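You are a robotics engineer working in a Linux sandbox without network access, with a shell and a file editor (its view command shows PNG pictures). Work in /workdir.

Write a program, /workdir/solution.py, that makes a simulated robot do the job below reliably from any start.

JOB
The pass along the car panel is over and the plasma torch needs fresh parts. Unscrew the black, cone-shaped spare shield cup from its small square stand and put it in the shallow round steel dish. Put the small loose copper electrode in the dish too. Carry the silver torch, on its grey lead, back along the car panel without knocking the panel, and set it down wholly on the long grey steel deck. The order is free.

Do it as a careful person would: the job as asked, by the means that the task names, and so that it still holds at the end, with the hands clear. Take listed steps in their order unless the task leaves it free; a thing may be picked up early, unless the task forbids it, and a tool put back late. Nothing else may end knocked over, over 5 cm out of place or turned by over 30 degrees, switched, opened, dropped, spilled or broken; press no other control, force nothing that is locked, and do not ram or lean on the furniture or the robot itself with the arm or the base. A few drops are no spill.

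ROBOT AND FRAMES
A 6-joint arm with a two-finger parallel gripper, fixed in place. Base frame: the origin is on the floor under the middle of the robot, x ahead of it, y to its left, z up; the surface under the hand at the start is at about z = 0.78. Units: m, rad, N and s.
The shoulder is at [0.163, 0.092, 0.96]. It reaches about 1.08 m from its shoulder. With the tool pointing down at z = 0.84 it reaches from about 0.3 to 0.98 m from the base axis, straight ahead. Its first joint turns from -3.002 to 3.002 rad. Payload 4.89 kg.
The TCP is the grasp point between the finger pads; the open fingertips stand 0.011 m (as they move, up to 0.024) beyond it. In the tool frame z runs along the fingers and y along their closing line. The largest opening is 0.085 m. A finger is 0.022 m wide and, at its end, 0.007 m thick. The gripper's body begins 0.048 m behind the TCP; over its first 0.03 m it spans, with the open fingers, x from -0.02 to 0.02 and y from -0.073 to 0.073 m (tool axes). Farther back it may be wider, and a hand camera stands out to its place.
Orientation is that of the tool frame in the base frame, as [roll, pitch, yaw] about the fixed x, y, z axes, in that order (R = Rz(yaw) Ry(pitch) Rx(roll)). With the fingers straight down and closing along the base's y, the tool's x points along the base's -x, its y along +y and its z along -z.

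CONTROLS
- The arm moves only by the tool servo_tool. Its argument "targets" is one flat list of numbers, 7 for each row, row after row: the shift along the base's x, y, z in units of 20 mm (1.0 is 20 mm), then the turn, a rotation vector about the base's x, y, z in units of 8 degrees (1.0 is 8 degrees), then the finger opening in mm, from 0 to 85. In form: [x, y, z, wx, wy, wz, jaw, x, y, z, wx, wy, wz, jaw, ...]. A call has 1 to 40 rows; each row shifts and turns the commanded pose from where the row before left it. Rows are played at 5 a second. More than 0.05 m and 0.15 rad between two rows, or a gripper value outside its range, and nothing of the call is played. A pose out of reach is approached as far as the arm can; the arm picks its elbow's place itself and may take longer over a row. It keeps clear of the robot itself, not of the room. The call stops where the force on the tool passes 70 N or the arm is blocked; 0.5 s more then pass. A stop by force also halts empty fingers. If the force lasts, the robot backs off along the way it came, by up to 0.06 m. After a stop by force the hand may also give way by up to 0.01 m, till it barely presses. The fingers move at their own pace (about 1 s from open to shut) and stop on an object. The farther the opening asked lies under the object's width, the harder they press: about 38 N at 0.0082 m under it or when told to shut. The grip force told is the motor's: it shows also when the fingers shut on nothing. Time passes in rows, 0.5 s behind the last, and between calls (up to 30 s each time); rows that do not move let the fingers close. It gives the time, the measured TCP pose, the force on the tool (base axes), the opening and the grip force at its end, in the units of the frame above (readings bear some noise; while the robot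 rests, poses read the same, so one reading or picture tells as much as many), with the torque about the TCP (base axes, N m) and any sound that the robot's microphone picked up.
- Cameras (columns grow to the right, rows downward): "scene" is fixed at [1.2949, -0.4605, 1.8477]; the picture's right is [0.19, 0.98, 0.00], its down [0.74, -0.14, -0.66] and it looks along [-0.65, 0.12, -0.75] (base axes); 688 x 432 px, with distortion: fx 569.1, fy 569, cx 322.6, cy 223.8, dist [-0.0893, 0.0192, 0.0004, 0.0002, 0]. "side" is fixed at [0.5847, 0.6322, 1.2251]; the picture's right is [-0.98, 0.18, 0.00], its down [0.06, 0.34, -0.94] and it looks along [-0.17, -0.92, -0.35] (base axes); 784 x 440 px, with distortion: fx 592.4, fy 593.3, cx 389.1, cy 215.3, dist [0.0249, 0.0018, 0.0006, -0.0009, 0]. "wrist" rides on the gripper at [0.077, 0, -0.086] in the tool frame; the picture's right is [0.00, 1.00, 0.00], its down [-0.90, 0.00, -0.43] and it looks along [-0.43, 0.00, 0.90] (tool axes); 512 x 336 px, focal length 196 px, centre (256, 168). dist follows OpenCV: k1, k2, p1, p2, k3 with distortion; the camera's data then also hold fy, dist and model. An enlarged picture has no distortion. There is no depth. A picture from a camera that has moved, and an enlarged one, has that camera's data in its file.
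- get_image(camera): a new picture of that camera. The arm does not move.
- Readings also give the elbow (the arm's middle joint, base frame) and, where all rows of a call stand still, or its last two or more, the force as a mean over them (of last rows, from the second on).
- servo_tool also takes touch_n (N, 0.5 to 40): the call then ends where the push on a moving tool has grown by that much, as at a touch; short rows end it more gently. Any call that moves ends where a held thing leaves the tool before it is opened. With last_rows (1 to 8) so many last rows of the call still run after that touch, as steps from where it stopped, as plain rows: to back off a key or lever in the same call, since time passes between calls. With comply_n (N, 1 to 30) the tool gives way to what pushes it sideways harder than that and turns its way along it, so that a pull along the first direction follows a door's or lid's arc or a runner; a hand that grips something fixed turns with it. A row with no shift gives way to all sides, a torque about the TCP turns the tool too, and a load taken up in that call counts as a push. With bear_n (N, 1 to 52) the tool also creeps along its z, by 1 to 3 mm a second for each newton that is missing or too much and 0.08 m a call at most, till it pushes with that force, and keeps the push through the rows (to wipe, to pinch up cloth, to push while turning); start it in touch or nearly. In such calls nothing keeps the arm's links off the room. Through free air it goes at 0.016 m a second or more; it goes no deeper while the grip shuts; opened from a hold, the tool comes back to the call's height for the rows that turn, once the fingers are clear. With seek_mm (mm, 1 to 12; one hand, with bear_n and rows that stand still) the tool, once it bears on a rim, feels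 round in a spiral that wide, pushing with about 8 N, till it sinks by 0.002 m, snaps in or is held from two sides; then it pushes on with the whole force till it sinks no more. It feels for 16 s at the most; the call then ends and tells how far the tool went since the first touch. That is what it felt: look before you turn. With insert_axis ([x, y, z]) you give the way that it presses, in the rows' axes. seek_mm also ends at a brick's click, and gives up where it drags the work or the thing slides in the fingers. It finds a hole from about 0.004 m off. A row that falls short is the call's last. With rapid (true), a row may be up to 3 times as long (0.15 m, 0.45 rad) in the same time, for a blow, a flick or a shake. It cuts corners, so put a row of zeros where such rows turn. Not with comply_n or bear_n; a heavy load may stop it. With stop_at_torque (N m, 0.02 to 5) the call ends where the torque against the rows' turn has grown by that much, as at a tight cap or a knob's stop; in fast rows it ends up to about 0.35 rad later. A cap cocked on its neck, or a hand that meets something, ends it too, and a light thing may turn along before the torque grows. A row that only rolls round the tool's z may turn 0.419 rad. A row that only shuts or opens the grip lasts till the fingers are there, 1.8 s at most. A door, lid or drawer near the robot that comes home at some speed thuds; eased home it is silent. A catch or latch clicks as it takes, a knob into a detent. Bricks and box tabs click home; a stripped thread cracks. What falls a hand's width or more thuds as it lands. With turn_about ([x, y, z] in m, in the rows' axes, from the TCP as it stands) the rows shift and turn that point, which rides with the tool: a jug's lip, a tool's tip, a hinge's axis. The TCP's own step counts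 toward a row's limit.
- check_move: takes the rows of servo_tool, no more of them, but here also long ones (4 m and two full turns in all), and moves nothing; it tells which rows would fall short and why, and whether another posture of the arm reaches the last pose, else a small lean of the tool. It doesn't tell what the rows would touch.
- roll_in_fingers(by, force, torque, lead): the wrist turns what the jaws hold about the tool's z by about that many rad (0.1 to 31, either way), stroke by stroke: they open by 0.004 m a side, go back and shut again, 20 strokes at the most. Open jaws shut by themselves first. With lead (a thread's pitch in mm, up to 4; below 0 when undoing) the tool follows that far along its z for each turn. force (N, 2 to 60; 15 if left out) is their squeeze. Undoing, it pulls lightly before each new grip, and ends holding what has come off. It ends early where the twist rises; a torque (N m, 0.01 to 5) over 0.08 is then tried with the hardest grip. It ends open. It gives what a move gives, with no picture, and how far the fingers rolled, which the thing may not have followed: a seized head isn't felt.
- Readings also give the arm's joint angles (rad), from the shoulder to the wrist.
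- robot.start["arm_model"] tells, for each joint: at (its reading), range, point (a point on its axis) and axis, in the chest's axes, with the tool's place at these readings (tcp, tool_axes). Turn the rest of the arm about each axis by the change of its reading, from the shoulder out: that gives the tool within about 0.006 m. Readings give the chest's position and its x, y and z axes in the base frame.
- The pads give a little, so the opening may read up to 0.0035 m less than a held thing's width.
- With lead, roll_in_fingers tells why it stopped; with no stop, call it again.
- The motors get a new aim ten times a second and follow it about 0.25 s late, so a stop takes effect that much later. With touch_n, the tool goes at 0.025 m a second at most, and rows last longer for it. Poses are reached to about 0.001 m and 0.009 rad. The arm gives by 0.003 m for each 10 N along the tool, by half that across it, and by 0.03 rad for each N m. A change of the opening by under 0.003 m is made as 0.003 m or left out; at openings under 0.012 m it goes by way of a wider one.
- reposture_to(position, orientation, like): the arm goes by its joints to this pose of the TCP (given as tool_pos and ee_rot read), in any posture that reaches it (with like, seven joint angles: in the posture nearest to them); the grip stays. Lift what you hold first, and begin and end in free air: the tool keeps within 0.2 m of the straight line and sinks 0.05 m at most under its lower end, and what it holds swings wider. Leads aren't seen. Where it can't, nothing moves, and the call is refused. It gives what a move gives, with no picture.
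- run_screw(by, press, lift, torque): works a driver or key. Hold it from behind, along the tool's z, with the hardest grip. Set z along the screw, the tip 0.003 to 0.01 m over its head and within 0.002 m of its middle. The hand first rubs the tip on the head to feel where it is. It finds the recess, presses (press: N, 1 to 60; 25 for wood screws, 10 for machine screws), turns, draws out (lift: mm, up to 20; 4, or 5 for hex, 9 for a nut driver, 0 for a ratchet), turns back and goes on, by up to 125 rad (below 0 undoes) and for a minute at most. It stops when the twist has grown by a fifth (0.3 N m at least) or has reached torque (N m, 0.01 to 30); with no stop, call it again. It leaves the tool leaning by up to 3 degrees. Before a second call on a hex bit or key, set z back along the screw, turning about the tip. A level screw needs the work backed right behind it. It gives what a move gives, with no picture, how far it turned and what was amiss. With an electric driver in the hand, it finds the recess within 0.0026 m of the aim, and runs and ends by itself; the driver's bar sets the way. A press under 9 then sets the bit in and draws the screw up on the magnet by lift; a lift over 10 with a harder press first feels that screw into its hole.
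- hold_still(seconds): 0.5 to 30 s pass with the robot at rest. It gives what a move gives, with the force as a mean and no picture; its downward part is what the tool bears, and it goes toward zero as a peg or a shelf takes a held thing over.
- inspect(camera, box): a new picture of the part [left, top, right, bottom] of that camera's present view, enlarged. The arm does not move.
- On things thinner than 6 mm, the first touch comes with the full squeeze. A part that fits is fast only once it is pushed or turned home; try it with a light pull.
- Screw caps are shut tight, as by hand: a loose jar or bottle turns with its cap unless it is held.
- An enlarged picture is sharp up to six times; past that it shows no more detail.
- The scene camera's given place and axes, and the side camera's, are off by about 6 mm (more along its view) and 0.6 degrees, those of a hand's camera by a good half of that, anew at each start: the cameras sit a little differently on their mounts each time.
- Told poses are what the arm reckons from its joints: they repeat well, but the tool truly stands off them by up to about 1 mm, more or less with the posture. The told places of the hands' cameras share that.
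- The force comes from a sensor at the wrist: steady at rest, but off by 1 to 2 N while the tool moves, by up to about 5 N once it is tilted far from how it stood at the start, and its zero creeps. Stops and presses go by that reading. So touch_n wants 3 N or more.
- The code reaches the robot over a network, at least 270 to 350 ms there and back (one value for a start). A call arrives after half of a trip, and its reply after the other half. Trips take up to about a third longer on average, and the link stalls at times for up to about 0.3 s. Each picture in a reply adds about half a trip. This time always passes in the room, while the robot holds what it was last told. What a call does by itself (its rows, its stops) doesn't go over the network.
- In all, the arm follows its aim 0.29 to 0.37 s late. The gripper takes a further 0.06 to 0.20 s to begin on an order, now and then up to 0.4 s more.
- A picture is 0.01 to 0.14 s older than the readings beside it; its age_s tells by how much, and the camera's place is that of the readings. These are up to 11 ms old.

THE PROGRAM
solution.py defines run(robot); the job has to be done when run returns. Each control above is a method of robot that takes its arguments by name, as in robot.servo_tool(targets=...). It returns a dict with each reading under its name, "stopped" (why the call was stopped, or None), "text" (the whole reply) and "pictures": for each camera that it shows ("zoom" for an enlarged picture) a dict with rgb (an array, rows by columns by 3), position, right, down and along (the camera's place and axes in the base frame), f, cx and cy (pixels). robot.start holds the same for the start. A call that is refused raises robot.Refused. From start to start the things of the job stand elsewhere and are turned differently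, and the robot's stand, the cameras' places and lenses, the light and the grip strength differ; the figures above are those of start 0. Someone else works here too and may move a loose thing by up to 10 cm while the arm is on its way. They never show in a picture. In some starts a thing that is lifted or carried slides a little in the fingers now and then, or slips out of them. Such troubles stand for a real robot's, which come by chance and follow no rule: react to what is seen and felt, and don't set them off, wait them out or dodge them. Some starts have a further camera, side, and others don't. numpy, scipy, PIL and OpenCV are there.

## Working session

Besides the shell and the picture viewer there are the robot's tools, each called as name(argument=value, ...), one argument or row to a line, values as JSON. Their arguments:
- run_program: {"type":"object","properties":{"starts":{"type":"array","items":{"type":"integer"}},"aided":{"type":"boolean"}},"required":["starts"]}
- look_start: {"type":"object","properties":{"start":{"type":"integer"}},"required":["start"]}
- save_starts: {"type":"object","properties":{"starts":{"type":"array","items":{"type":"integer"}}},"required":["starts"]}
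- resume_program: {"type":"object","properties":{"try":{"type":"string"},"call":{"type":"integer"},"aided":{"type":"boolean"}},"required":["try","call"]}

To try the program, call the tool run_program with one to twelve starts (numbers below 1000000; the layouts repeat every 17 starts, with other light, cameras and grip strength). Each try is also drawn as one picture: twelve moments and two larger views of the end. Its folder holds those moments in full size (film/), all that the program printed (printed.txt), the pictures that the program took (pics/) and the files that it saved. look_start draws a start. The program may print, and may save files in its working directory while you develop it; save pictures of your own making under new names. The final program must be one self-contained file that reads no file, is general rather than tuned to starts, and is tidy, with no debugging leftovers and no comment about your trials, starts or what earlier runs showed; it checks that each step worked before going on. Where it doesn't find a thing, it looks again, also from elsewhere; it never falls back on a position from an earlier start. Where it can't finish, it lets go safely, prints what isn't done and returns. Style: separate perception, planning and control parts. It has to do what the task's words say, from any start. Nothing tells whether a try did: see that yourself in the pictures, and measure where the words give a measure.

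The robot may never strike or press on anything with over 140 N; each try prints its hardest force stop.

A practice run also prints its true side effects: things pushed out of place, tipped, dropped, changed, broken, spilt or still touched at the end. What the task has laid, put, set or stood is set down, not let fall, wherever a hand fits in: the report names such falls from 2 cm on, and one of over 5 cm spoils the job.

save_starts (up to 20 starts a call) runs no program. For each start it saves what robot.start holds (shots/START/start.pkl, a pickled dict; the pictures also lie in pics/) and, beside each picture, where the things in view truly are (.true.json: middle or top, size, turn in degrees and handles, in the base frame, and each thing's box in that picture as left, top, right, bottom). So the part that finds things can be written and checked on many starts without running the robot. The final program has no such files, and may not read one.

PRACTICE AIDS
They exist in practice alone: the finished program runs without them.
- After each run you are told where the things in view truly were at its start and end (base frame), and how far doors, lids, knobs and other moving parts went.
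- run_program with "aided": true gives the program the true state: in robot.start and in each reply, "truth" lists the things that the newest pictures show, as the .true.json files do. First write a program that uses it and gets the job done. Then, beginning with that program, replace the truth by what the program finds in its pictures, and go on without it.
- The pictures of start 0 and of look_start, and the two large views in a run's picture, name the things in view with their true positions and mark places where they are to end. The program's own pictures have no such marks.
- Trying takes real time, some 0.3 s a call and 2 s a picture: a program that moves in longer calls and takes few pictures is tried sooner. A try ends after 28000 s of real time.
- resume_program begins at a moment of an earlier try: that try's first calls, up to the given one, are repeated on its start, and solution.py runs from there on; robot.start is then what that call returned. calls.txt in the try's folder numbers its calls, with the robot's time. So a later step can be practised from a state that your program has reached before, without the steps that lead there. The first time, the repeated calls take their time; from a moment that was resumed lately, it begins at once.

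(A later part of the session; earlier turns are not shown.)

View /workdir/dev/m_scene0.png

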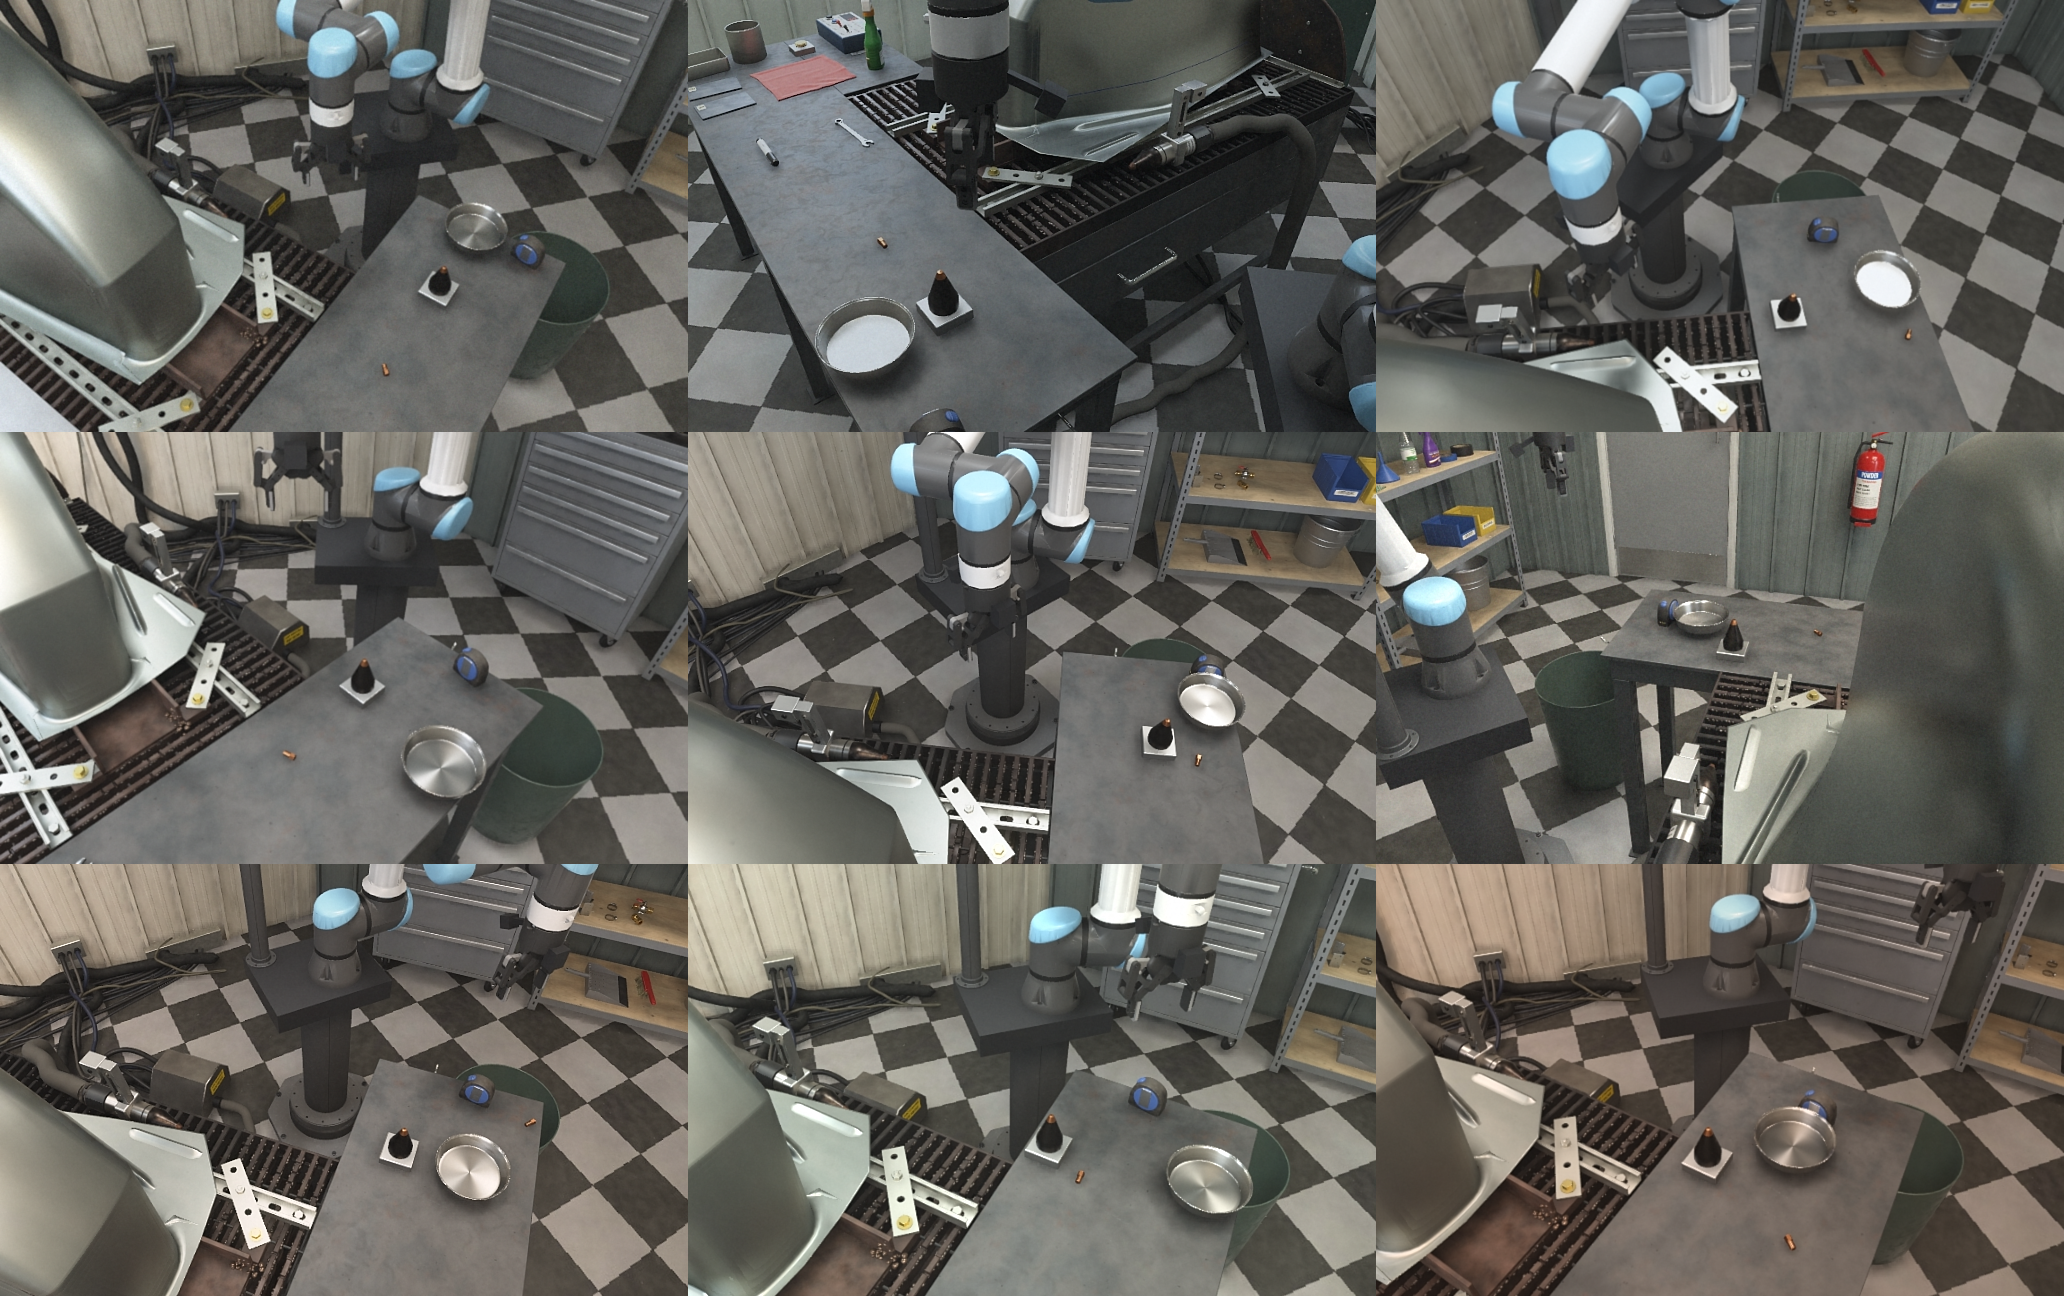

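View /workdir/dev/m_scene1.png

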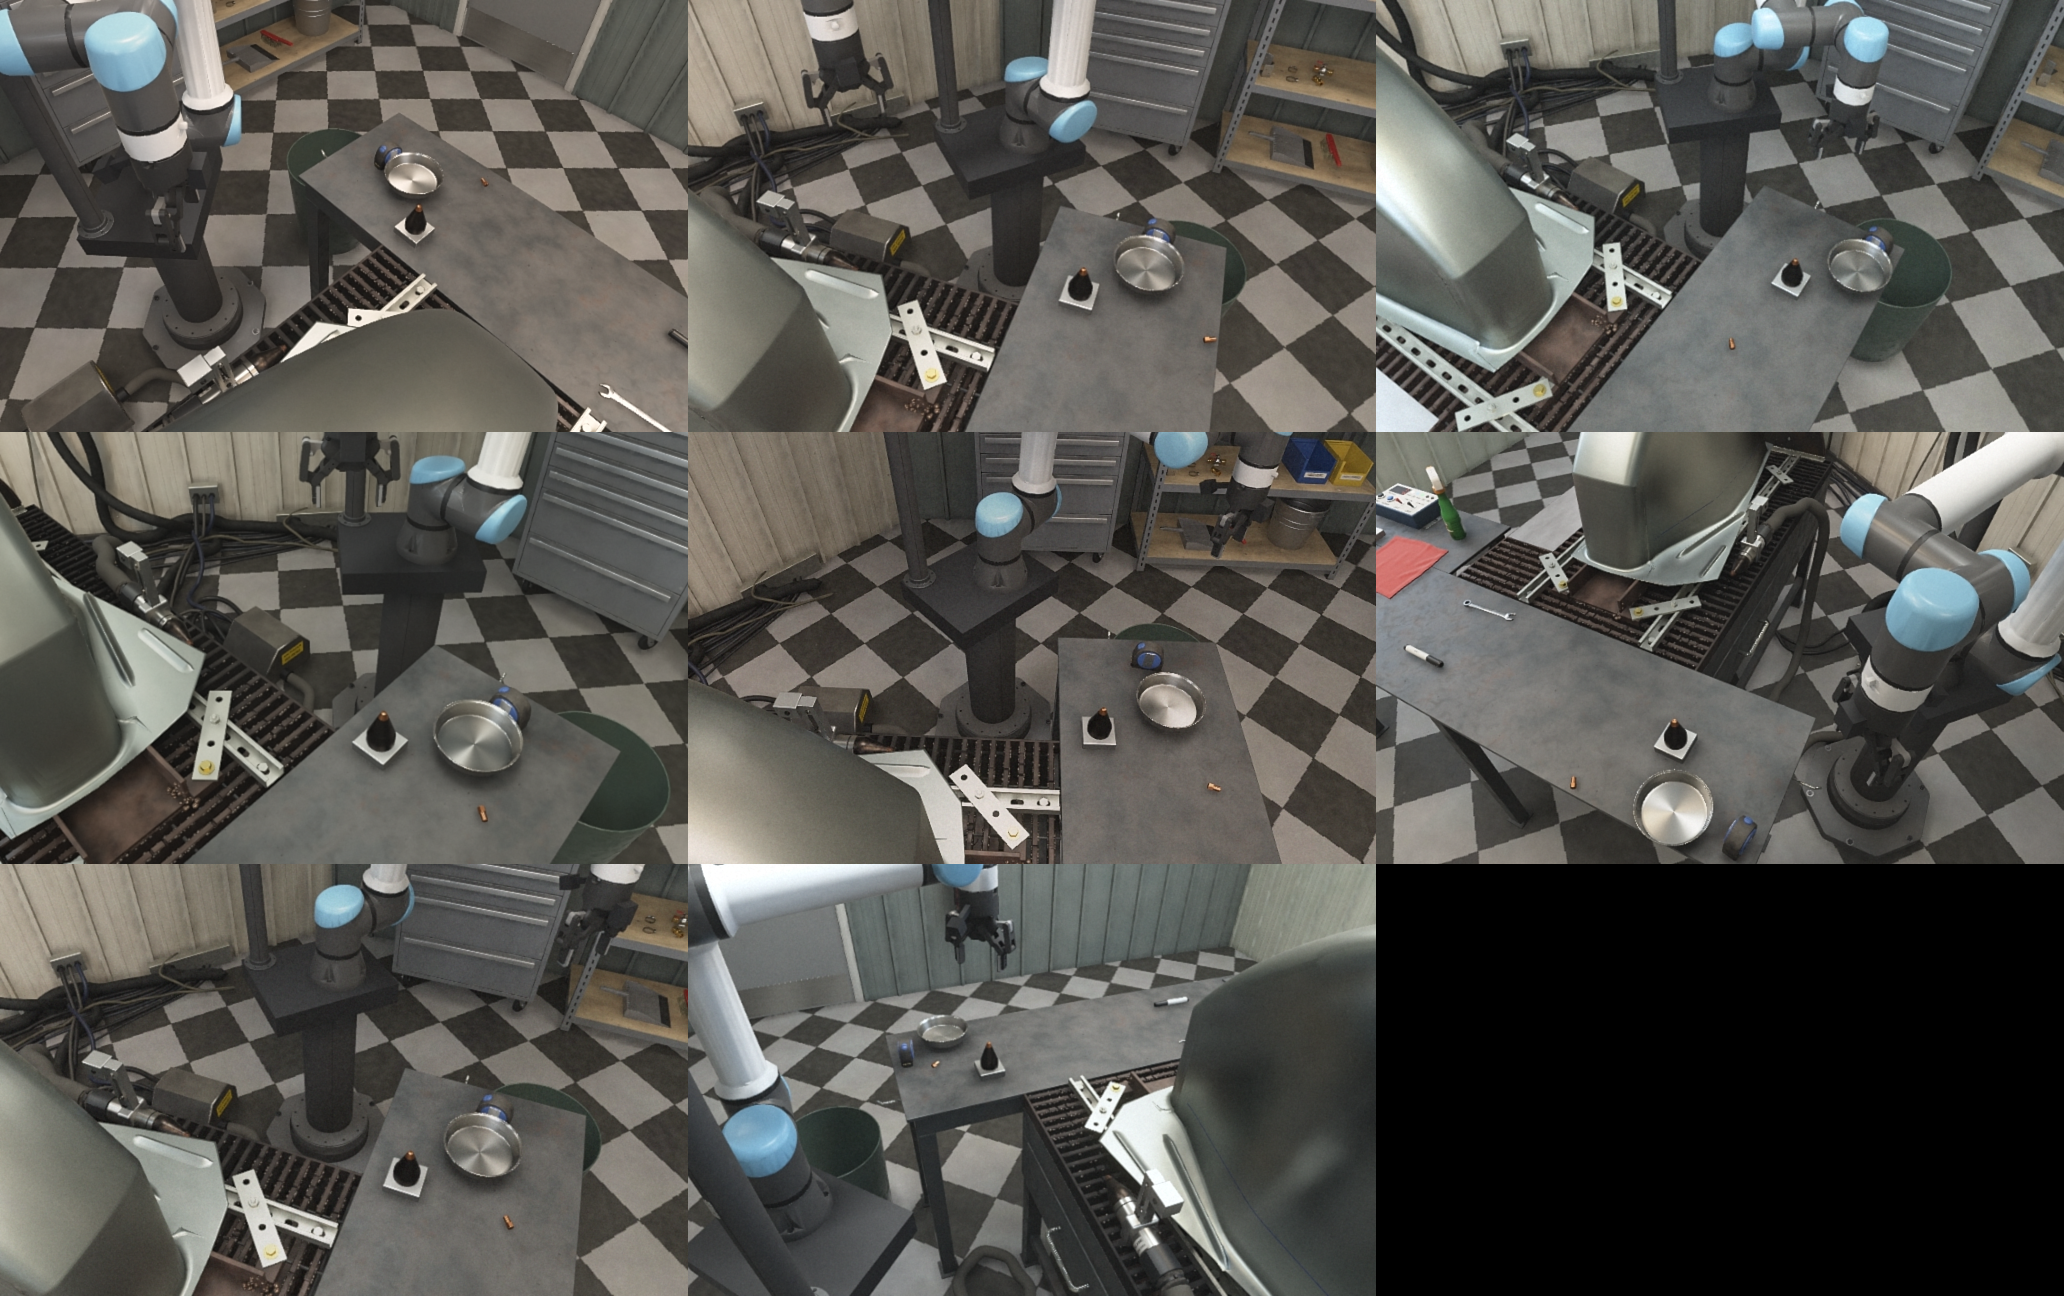

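View /workdir/dev/m_wrist0.png

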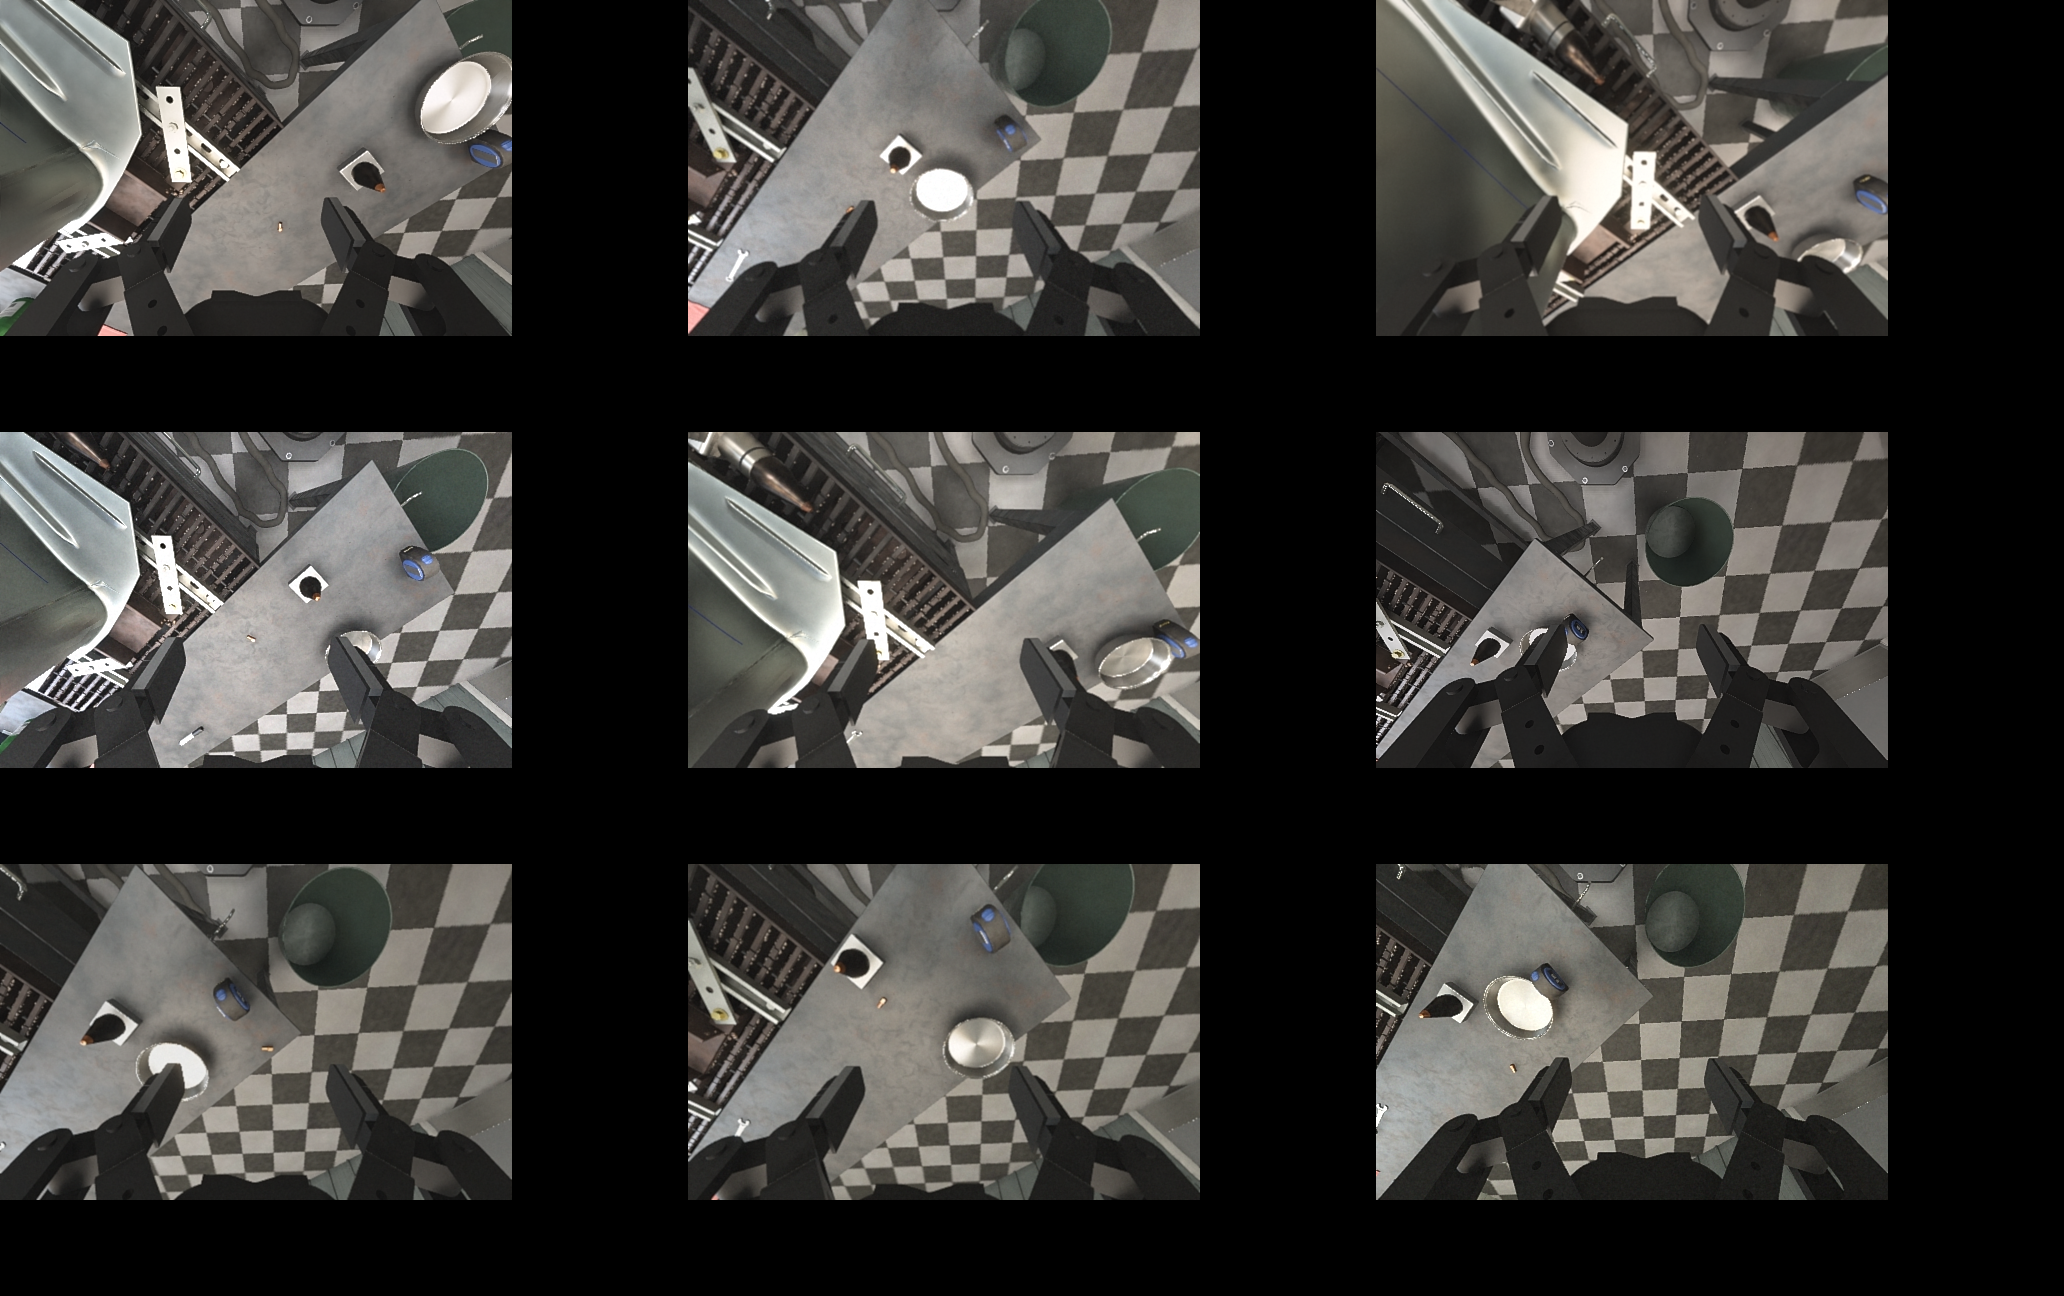

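```bash
cd /workdir; cat > dev/xlib.py <<'E'
import numpy as np, pickle
from scipy.spatial.transform import Rotation as Rot
def down(yaw_deg, lean=0.0):
    """tool z down; camera side (tool +x) points to heading yaw_deg"""
    a=np.radians(yaw_deg); x=np.array([np.cos(a),np.sin(a),0]); z=np.array([0,0,-1.]); R=np.c_[x,np.cross(z,x),z]
    return R@Rot.from_rotvec([0,np.radians(lean),0]).as_matrix()
class Arm:
    def __init__(s,robot):
        s.r=robot; s.last=robot.start; s.jaw=min(85,robot.start['finger_gap']*1000); s.n=0
    @property
    def p(s): return np.array(s.last['tool_pos'])
    @property
    def R(s): return Rot.from_euler('xyz',s.last['ee_rot']).as_matrix()
    def go(s,p=None,R=None,jaw=None,step=0.04,rstep=0.14,hold=0,**kw):
        p=s.p if p is None else np.array(p,float); R=s.R if R is None else R
        if jaw is not None: s.jaw=jaw
        d=p-s.p; w=Rot.from_matrix(R@s.R.T).as_rotvec()
        n=int(max(1,np.ceil(np.linalg.norm(d)/step),np.ceil(np.linalg.norm(w)/rstep)))
        rows=[[*(d/n/0.02),*(np.degrees(w)/n/8),s.jaw]]*n+[[0]*6+[s.jaw]]*hold
        for i in range(0,len(rows),40):
            s.last=s.r.servo_tool(targets=[float(v) for r in rows[i:i+40] for v in r],**kw)
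            if s.last['stopped']: break
        s.show('go',p)
        return s.last
    def show(s,tag,p=None):
        l=s.last
        print(tag,None if p is None else np.round(p,4),'t',l['time'],'pos',l['tool_pos'],'rot',l['ee_rot'],'F',l['ft_force'],'T',l['ft_torque'],'gap',l['finger_gap'],'grip',l['grip_force'],'stop',l['stopped'],list(l.get('pictures',{})))
    def snap(s,name,cam='wrist',box=None):
        r=s.r.get_image(camera=cam) if box is None else s.r.inspect(camera=cam,box=box)
        pickle.dump(r,open(f'{name}.pkl','wb')); return r
def truth(r): return {t['name']:t for t in r['truth']}
E
cat dev/xlib.py > solution.py; cat >> solution.py <<'E'
def run(robot):
    a=Arm(robot); T=truth(robot.start); print(robot.start['truth'])
    r=a.snap('z_side_torch','side',[380,100,520,220]); print(r['text']); print({k:{a:(b if a!='rgb' else b.shape) for a,b in v.items()} for k,v in r['pictures'].items()})
    a.snap('z_scene_torch','scene',[110,120,250,230])
    a.snap('z_side_cup','side',[200,265,330,370])
    tc=np.array(T['plasma torch']['centre'])
    a.go([0.45,-0.25,1.15],down(180)); print(a.last['text'])
    a.go([0.30,-0.50,1.15],down(135)); a.snap('t0')
    a.go([tc[0]-0.02,tc[1]+0.02,1.12],down(135)); a.snap('t1'); print(a.last['text'])
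    a.snap('t1s','side'); a.snap('t1z','wrist',[156,60,356,220])
    a.go([tc[0]-0.12,tc[1]+0.12,1.05],down(135,-15)); a.snap('t2')
    a.go([tc[0]-0.12,tc[1]+0.12,1.05],down(135,15)); a.snap('t3')
    a.go([0.45,-0.25,1.15],down(180))
    c=np.array(T['spare shield cup']['centre'])
    a.go([c[0],c[1],0.95],down(180)); a.snap('c0'); a.snap('c0z','wrist',[196,100,316,220])
E
```

```text
(no output)
```

run_program(
  starts=[0],
  aided=true,
)

```text
start 0: the program ran to its end; ended at 22 s after 18 calls; force stops 0; side effects: none; picture: runs/002_start0/film.png
truly, at the start (base frame, m): left cup stand middle [0.624, -0.083, 0.797], turned 135.0 degrees; spare shield cup middle [0.624, -0.083, 0.84], turned 135.0 degrees; steel parts dish middle [0.481, 0.054, 0.801], turned -135.0 degrees; spare electrode middle [0.789, -0.247, 0.785], turned -92.0 degrees; plasma torch middle [0.227, -0.636, 0.871], turned 133.0 degrees; steel deck top [1.068, -0.502, 0.78], turned 135.0 degrees; near right strap nut middle [0.527, -0.465, 0.812], turned 135.0 degrees; near right strap middle [0.554, -0.466, 0.805], turned to -0.0 degrees (shut 0.0, open 50.0); shield cup middle [0.309, -0.558, 0.809], turned 133.0 degrees
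truly, at the end (base frame, m): left cup stand middle [0.624, -0.083, 0.797], turned 135.0 degrees; spare shield cup middle [0.624, -0.083, 0.84], turned 135.0 degrees; steel parts dish middle [0.481, 0.054, 0.801], turned -135.0 degrees; spare electrode middle [0.789, -0.247, 0.785], turned -92.0 degrees; plasma torch middle [0.227, -0.636, 0.871], turned 133.0 degrees; steel deck top [1.068, -0.502, 0.78], turned 135.0 degrees; tape measure middle [0.571, 0.154, 0.813], turned -145.0 degrees; near right strap middle [0.554, -0.466, 0.805], turned to -0.0 degrees (shut 0.0, open 50.0); near right strap nut middle [0.527, -0.465, 0.812], turned 135.0 degrees
truly, parts that move: near right strap turns from 0 (shut) to 50 (open) degrees: -0 at the start, -0 to -0 on the way, -0 at the end
pivot': [0.527, -0.465, 0.801], 'now': -0.0, 'shut_open': [0.0, 50.0]}, {'name': 'shield cup', 'centre': [0.309, -0.558, 0.809], 'size': [0.05, 0.049, 0.074], 'yaw': 133.0, 'tilt': 90, 'foot_top_z': [0.785, 0.833]}]
3.70 times; it has an f, cx and cy of its own
{'zoom': {'position': array([0.5847, 0.6322, 1.2251]), 'right': array([-0.9838,  0.179 ,  0.    ]), 'down': array([ 0.0624,  0.3432, -0.9372]), 'along': array([-0.1678, -0.922 , -0.3488]), 'f': 2193.4, 'cx': 166.6, 'cy': 425.9, 'age_s': 0.117, 'rgb': (443, 784, 3)}}
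go [ 0.45 -0.25  1.15] t 3.1 pos [0.45, -0.2499, 1.1499] rot [-3.14, 0.002, 3.142] F [-0.3, -0.9, 1.2] T [0.13, -0.04, -0.01] gap 0.085 grip 0.1 stop None []
time: 3.1
tool_pos: [0.45, -0.2499, 1.1499]
ee_rot: [-3.14, 0.002, 3.142]
ft_force: [-0.3, -0.9, 1.2]
ft_torque: [0.13, -0.04, -0.01]
finger_gap: 0.085
grip_force: 0.1
joint angles: [-0.864, -0.117, 0.0, 1.663, 1.55, 1.571, -0.864]
elbow: [0.0329, 0.042, 1.382]
joints allow a turn about the tool's z of: [3.84, -2.094]
chest position: [0.0, 0.0, 0.9599]
chest axes: [[1.0, 0.0, 0.0], [0.0, 1.0, 0.0], [0.0, 0.0, 1.0]]
go [ 0.3  -0.5   1.15] t 5.8 pos [0.2998, -0.5004, 1.1508] rot [3.138, -0.007, 2.351] F [0.6, -1.0, 1.6] T [0.14, 0.09, 0.0] gap 0.085 grip 0.0 stop None []
go [ 0.207 -0.616  1.12 ] t 8.2 pos [0.2062, -0.6161, 1.1191] rot [3.142, 0.004, 2.358] F [0.0, -0.4, 1.0] T [0.06, 0.0, 0.0] gap 0.085 grip 0.1 stop None []
time: 8.2
tool_pos: [0.2062, -0.6161, 1.1191]
ee_rot: [3.142, 0.004, 2.358]
ft_force: [0.0, -0.4, 1.0]
ft_torque: [0.06, 0.0, 0.0]
finger_gap: 0.085
grip_force: 0.1
joint angles: [-1.552, 0.302, 0.0, 1.281, 1.585, 1.569, -0.77]
elbow: [0.0691, -0.126, 1.3661]
joints allow a turn about the tool's z of: [3.84, -2.269]
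chest position: [0.0, -0.0001, 0.9599]
chest axes: [[1.0, -0.0001, 0.0], [0.0001, 1.0, 0.0], [0.0, 0.0, 1.0]]
go [ 0.107 -0.516  1.05 ] t 11.7 pos [0.1079, -0.516, 1.0508] rot [-3.14, 0.263, 2.36] F [0.1, -1.4, -0.5] T [0.19, -0.01, 0.03] gap 0.085 grip 0.1 stop None []
go [ 0.107 -0.516  1.05 ] t 14.1 pos [0.1065, -0.5166, 1.0497] rot [-3.14, -0.264, 2.358] F [-1.2, -0.3, 1.3] T [0.01, -0.2, -0.05] gap 0.085 grip 0.0 stop None []
go [ 0.45 -0.25  1.15] t 18.1 pos [0.4503, -0.2489, 1.1501] rot [3.14, 0.003, 3.138] F [-0.6, -1.2, 0.6] T [0.17, -0.11, -0.01] gap 0.085 grip 0.0 stop None []
go [ 0.624 -0.083  0.95 ] t 20.8 pos [0.6235, -0.0833, 0.9502] rot [-3.138, -0.002, -3.138] F [-0.3, -0.8, 1.3] T [0.11, -0.07, 0.02] gap 0.085 grip 0.0 stop None []
```

```bash
cd /workdir; ls runs/002_start0 runs/002_start0/*/; cat runs/002_start0/calls.txt | cut -c1-200; cat > dev/mont.py <<'E'
import sys,pickle
from PIL import Image
def load(f):
    if f.endswith('.pkl'):
        r=pickle.load(open(f,'rb')); return Image.fromarray(list(r['pictures'].values())[0]['rgb'])
    return Image.open(f).convert('RGB')
out,cols,w=sys.argv[1],int(sys.argv[2]),int(sys.argv[3]); ims=[load(f) for f in sys.argv[4:]]
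ims=[i.resize((w,int(i.height*w/i.width)),Image.LANCZOS) for i in ims]; h=max(i.height for i in ims)
W=Image.new('RGB',(w*cols,h*((len(ims)+cols-1)//cols)))
for j,i in enumerate(ims): W.paste(i,((j%cols)*w,(j//cols)*h))
W.save(out)
E
cd runs/002_start0; python3 ../../dev/mont.py ../../dev/a.png 2 784 z_side_torch.pkl z_scene_torch.pkl z_side_cup.pkl t1s.pkl;  python3 ../../dev/mont.py ../../dev/b.png 3 680 t0.pkl t1.pkl t1z.pkl t2.pkl t3.pkl c0.pkl c0z.pkl
```

```text
runs/002_start0:
c0.pkl
c0z.pkl
calls.txt
film
film.png
pics
printed.txt
solution.py
t0.pkl
t1.pkl
t1s.pkl
t1z.pkl
t2.pkl
t3.pkl
z_scene_torch.pkl
z_side_cup.pkl
z_side_torch.pkl

runs/002_start0/film/:
00_0s.png
01_0s.png
02_6s.png
03_6s.png
04_6s.png
05_12s.png
06_12s.png
07_18s.png
08_18s.png
09_18s.png
10_22s.png
11_22s.png

runs/002_start0/pics/:
000_scene.json
000_scene.png
000_side.json
000_side.png
000_wrist.json
000_wrist.png
001_zoom.json
001_zoom.png
002_zoom.json
002_zoom.png
003_zoom.json
003_zoom.png
007_wrist.json
007_wrist.png
009_wrist.json
009_wrist.png
010_side.json
010_side.png
011_zoom.json
011_zoom.png
014_wrist.json
014_wrist.png
016_wrist.json
016_wrist.png
020_wrist.json
020_wrist.png
021_zoom.json
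021_zoom.png
1 0.2 s inspect
2 0.8 s inspect
3 1.3 s inspect
4 3.1 s servo_tool
5 5.8 s servo_tool
6 6.2 s get_image
7 8.2 s servo_tool
8 8.5 s get_image
9 9.1 s get_image
10 9.7 s inspect
11 11.7 s servo_tool
12 12.0 s get_image
13 14.1 s servo_tool
14 14.5 s get_image
15 18.1 s servo_tool
16 20.8 s servo_tool
17 21.2 s get_image
18 21.7 s inspect
```

View /workdir/dev/a.png

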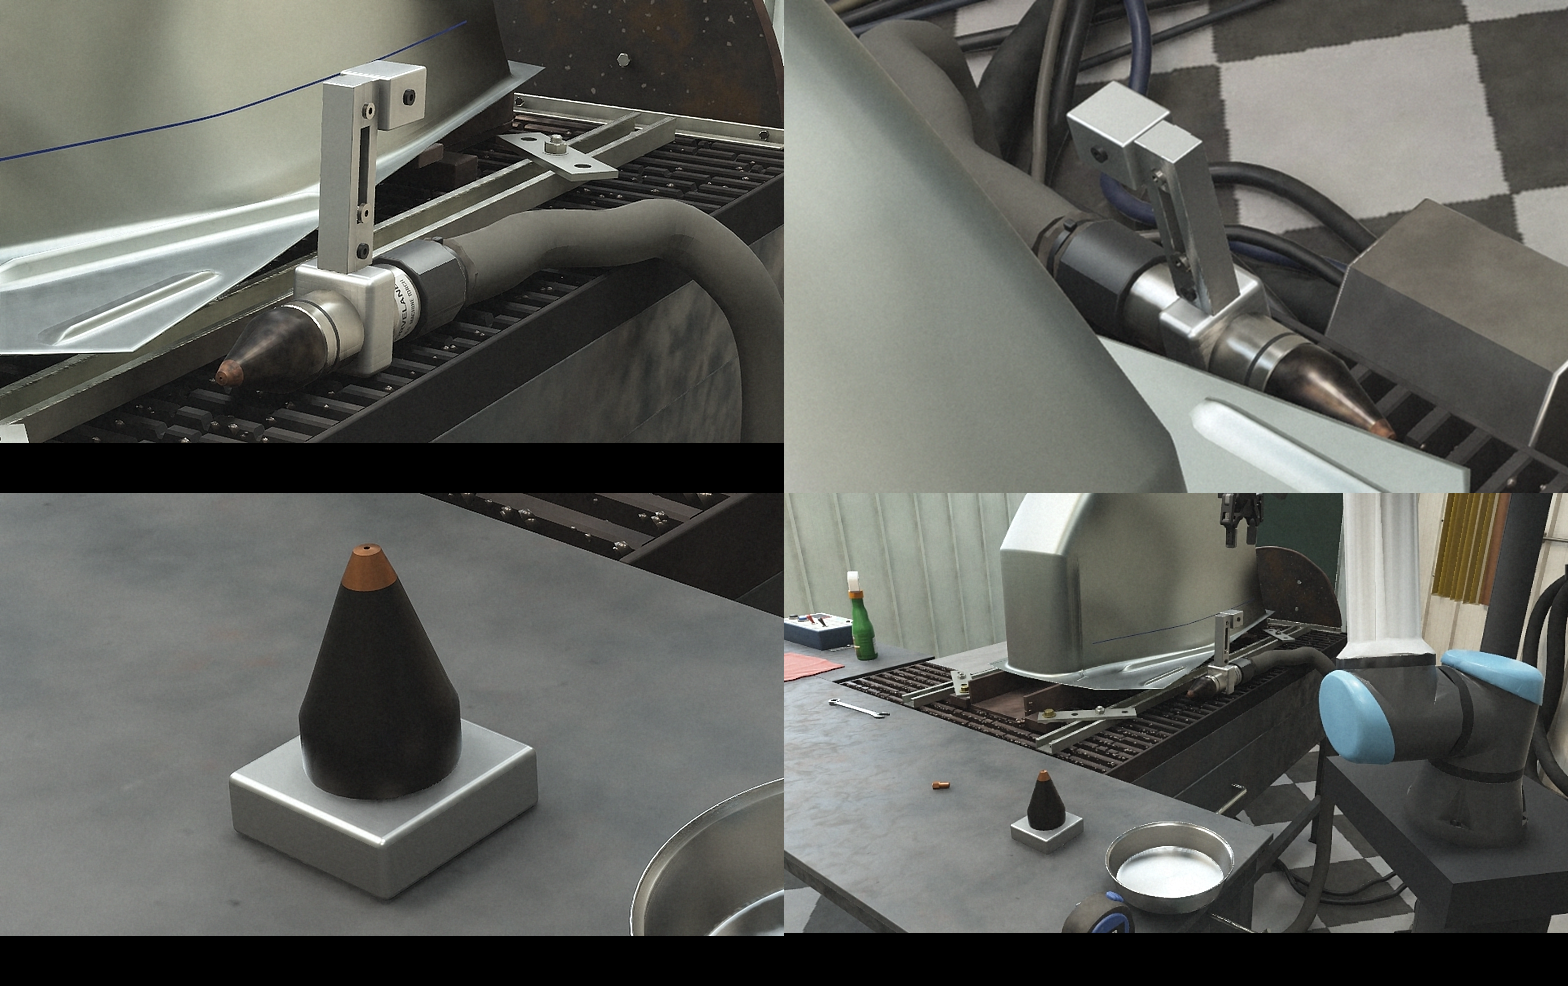

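View /workdir/dev/b.png

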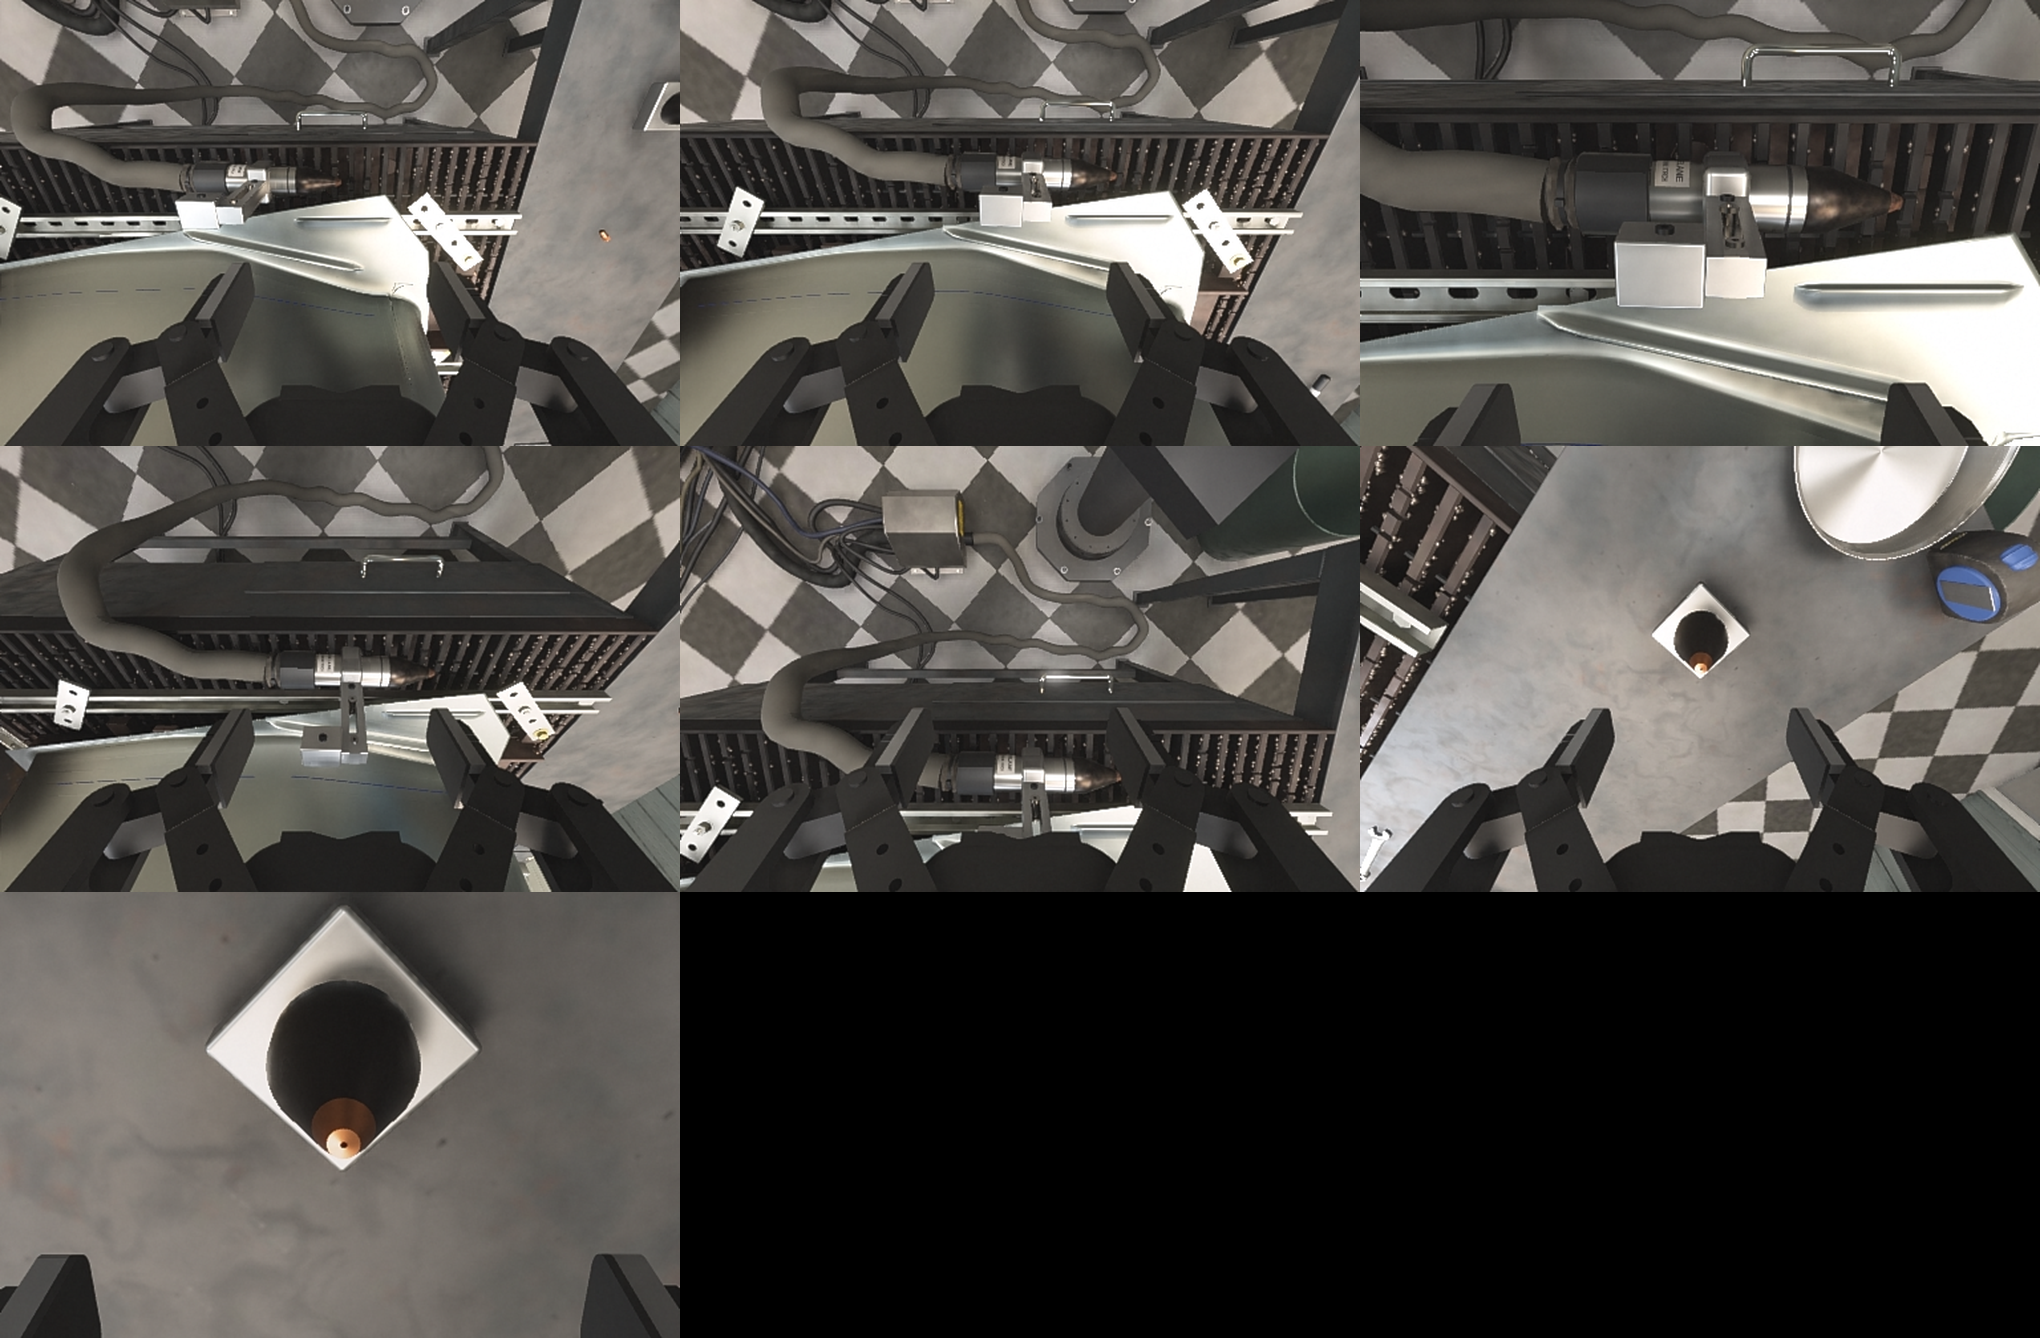

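```bash
cd /workdir; cat > dev/geo.py <<'E'
import numpy as np, pickle, cv2
def pic(f):
    r=pickle.load(open(f,'rb')); return list(r['pictures'].values())[0]
def proj(c,P):
    P=np.asarray(P,float)-c['position']; z=P@c['along']; x=P@c['right']/z; y=P@c['down']/z
    if 'dist' in c:
        k1,k2,p1,p2,k3=c['dist']; r=x*x+y*y; g=1+k1*r+k2*r*r+k3*r**3
        x,y=x*g+2*p1*x*y+p2*(r+2*x*x),y*g+p1*(r+2*y*y)+2*p2*x*y
    return np.stack([c['f']*x+c['cx'],c.get('fy',c['f'])*y+c['cy']],-1)
def ray(c,uv):
    uv=np.asarray(uv,float).reshape(-1,2)
    K=np.array([[c['f'],0,c['cx']],[0,c.get('fy',c['f']),c['cy']],[0,0,1]])
    n=cv2.undistortPoints(uv[:,None],K,np.asarray(c.get('dist',np.zeros(5)),float))[:,0]
    return n[:,:1]*c['right']+n[:,1:]*c['down']+c['along']
def onz(c,uv,z):
    d=ray(c,uv); return c['position']+d*((z-c['position'][2])/d[:,2])[:,None]
def plane(c,o,ex,ey,xr,yr,res):
    xs=np.arange(xr[0],xr[1],res); ys=np.arange(yr[1],yr[0],-res)
    P=np.asarray(o)+xs[None,:,None]*np.asarray(ex)+ys[:,None,None]*np.asarray(ey)
    uv=proj(c,P).astype(np.float32)
    im=cv2.remap(c['rgb'],uv[...,0]-0.5,uv[...,1]-0.5,cv2.INTER_LINEAR)
    return im
def grid(im,xr,yr,res,st):
    im=im.copy()
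    for x in np.arange(np.ceil(xr[0]/st)*st,xr[1],st):
        X=int(round((x-xr[0])/res)); ov=im.copy(); cv2.line(ov,(X,0),(X,im.shape[0]),(0,255,0),1); im=cv2.addWeighted(ov,.3,im,.7,0); cv2.putText(im,f'{x*1000:.0f}',(X+1,10),0,.35,(255,255,0),1)
    for y in np.arange(np.ceil(yr[0]/st)*st,yr[1],st):
        Y=int(round((yr[1]-y)/res)); ov=im.copy(); cv2.line(ov,(0,Y),(im.shape[1],Y),(0,255,0),1); im=cv2.addWeighted(ov,.3,im,.7,0); cv2.putText(im,f'{y*1000:.0f}',(0,Y-1),0,.35,(255,255,0),1)
    return im
E
cd dev; python3 -c "
from geo import *
from PIL import Image
d='../runs/002_start0/'
a=np.radians(43); ax=np.array([np.cos(a),np.sin(a),0]); sd=np.array([-np.sin(a),np.cos(a),0]); up=np.array([0,0,1.])
o=np.array([0.227,-0.636,0])
c=pic(d+'t1z.pkl'); xr=(-.14,.17)
A=grid(plane(c,o+up*.962,ax,sd,xr,(-.04,.04),.0003),xr,(-.04,.04),.0003,.01)
B=grid(plane(c,o+up*.809,ax,sd,xr,(-.05,.05),.0003),xr,(-.05,.05),.0003,.01)
c=pic(d+'t2.pkl')
C=grid(plane(c,o+sd*.0,ax,up,xr,(.76,.99),.0003),xr,(.76,.99),.0003,.01)
Image.fromarray(np.vstack([A,B,C])).save('a.png')
c=pic(d+'z_side_cup.pkl'); o=np.array([.624,-.083,0]); r=c['right']
Image.fromarray(grid(plane(c,o,r,up,(-.07,.07),(.75,.90),.0002),(-.07,.07),(.75,.90),.0002,.01)).save('b.png')
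"
```

```text
(no output)
```

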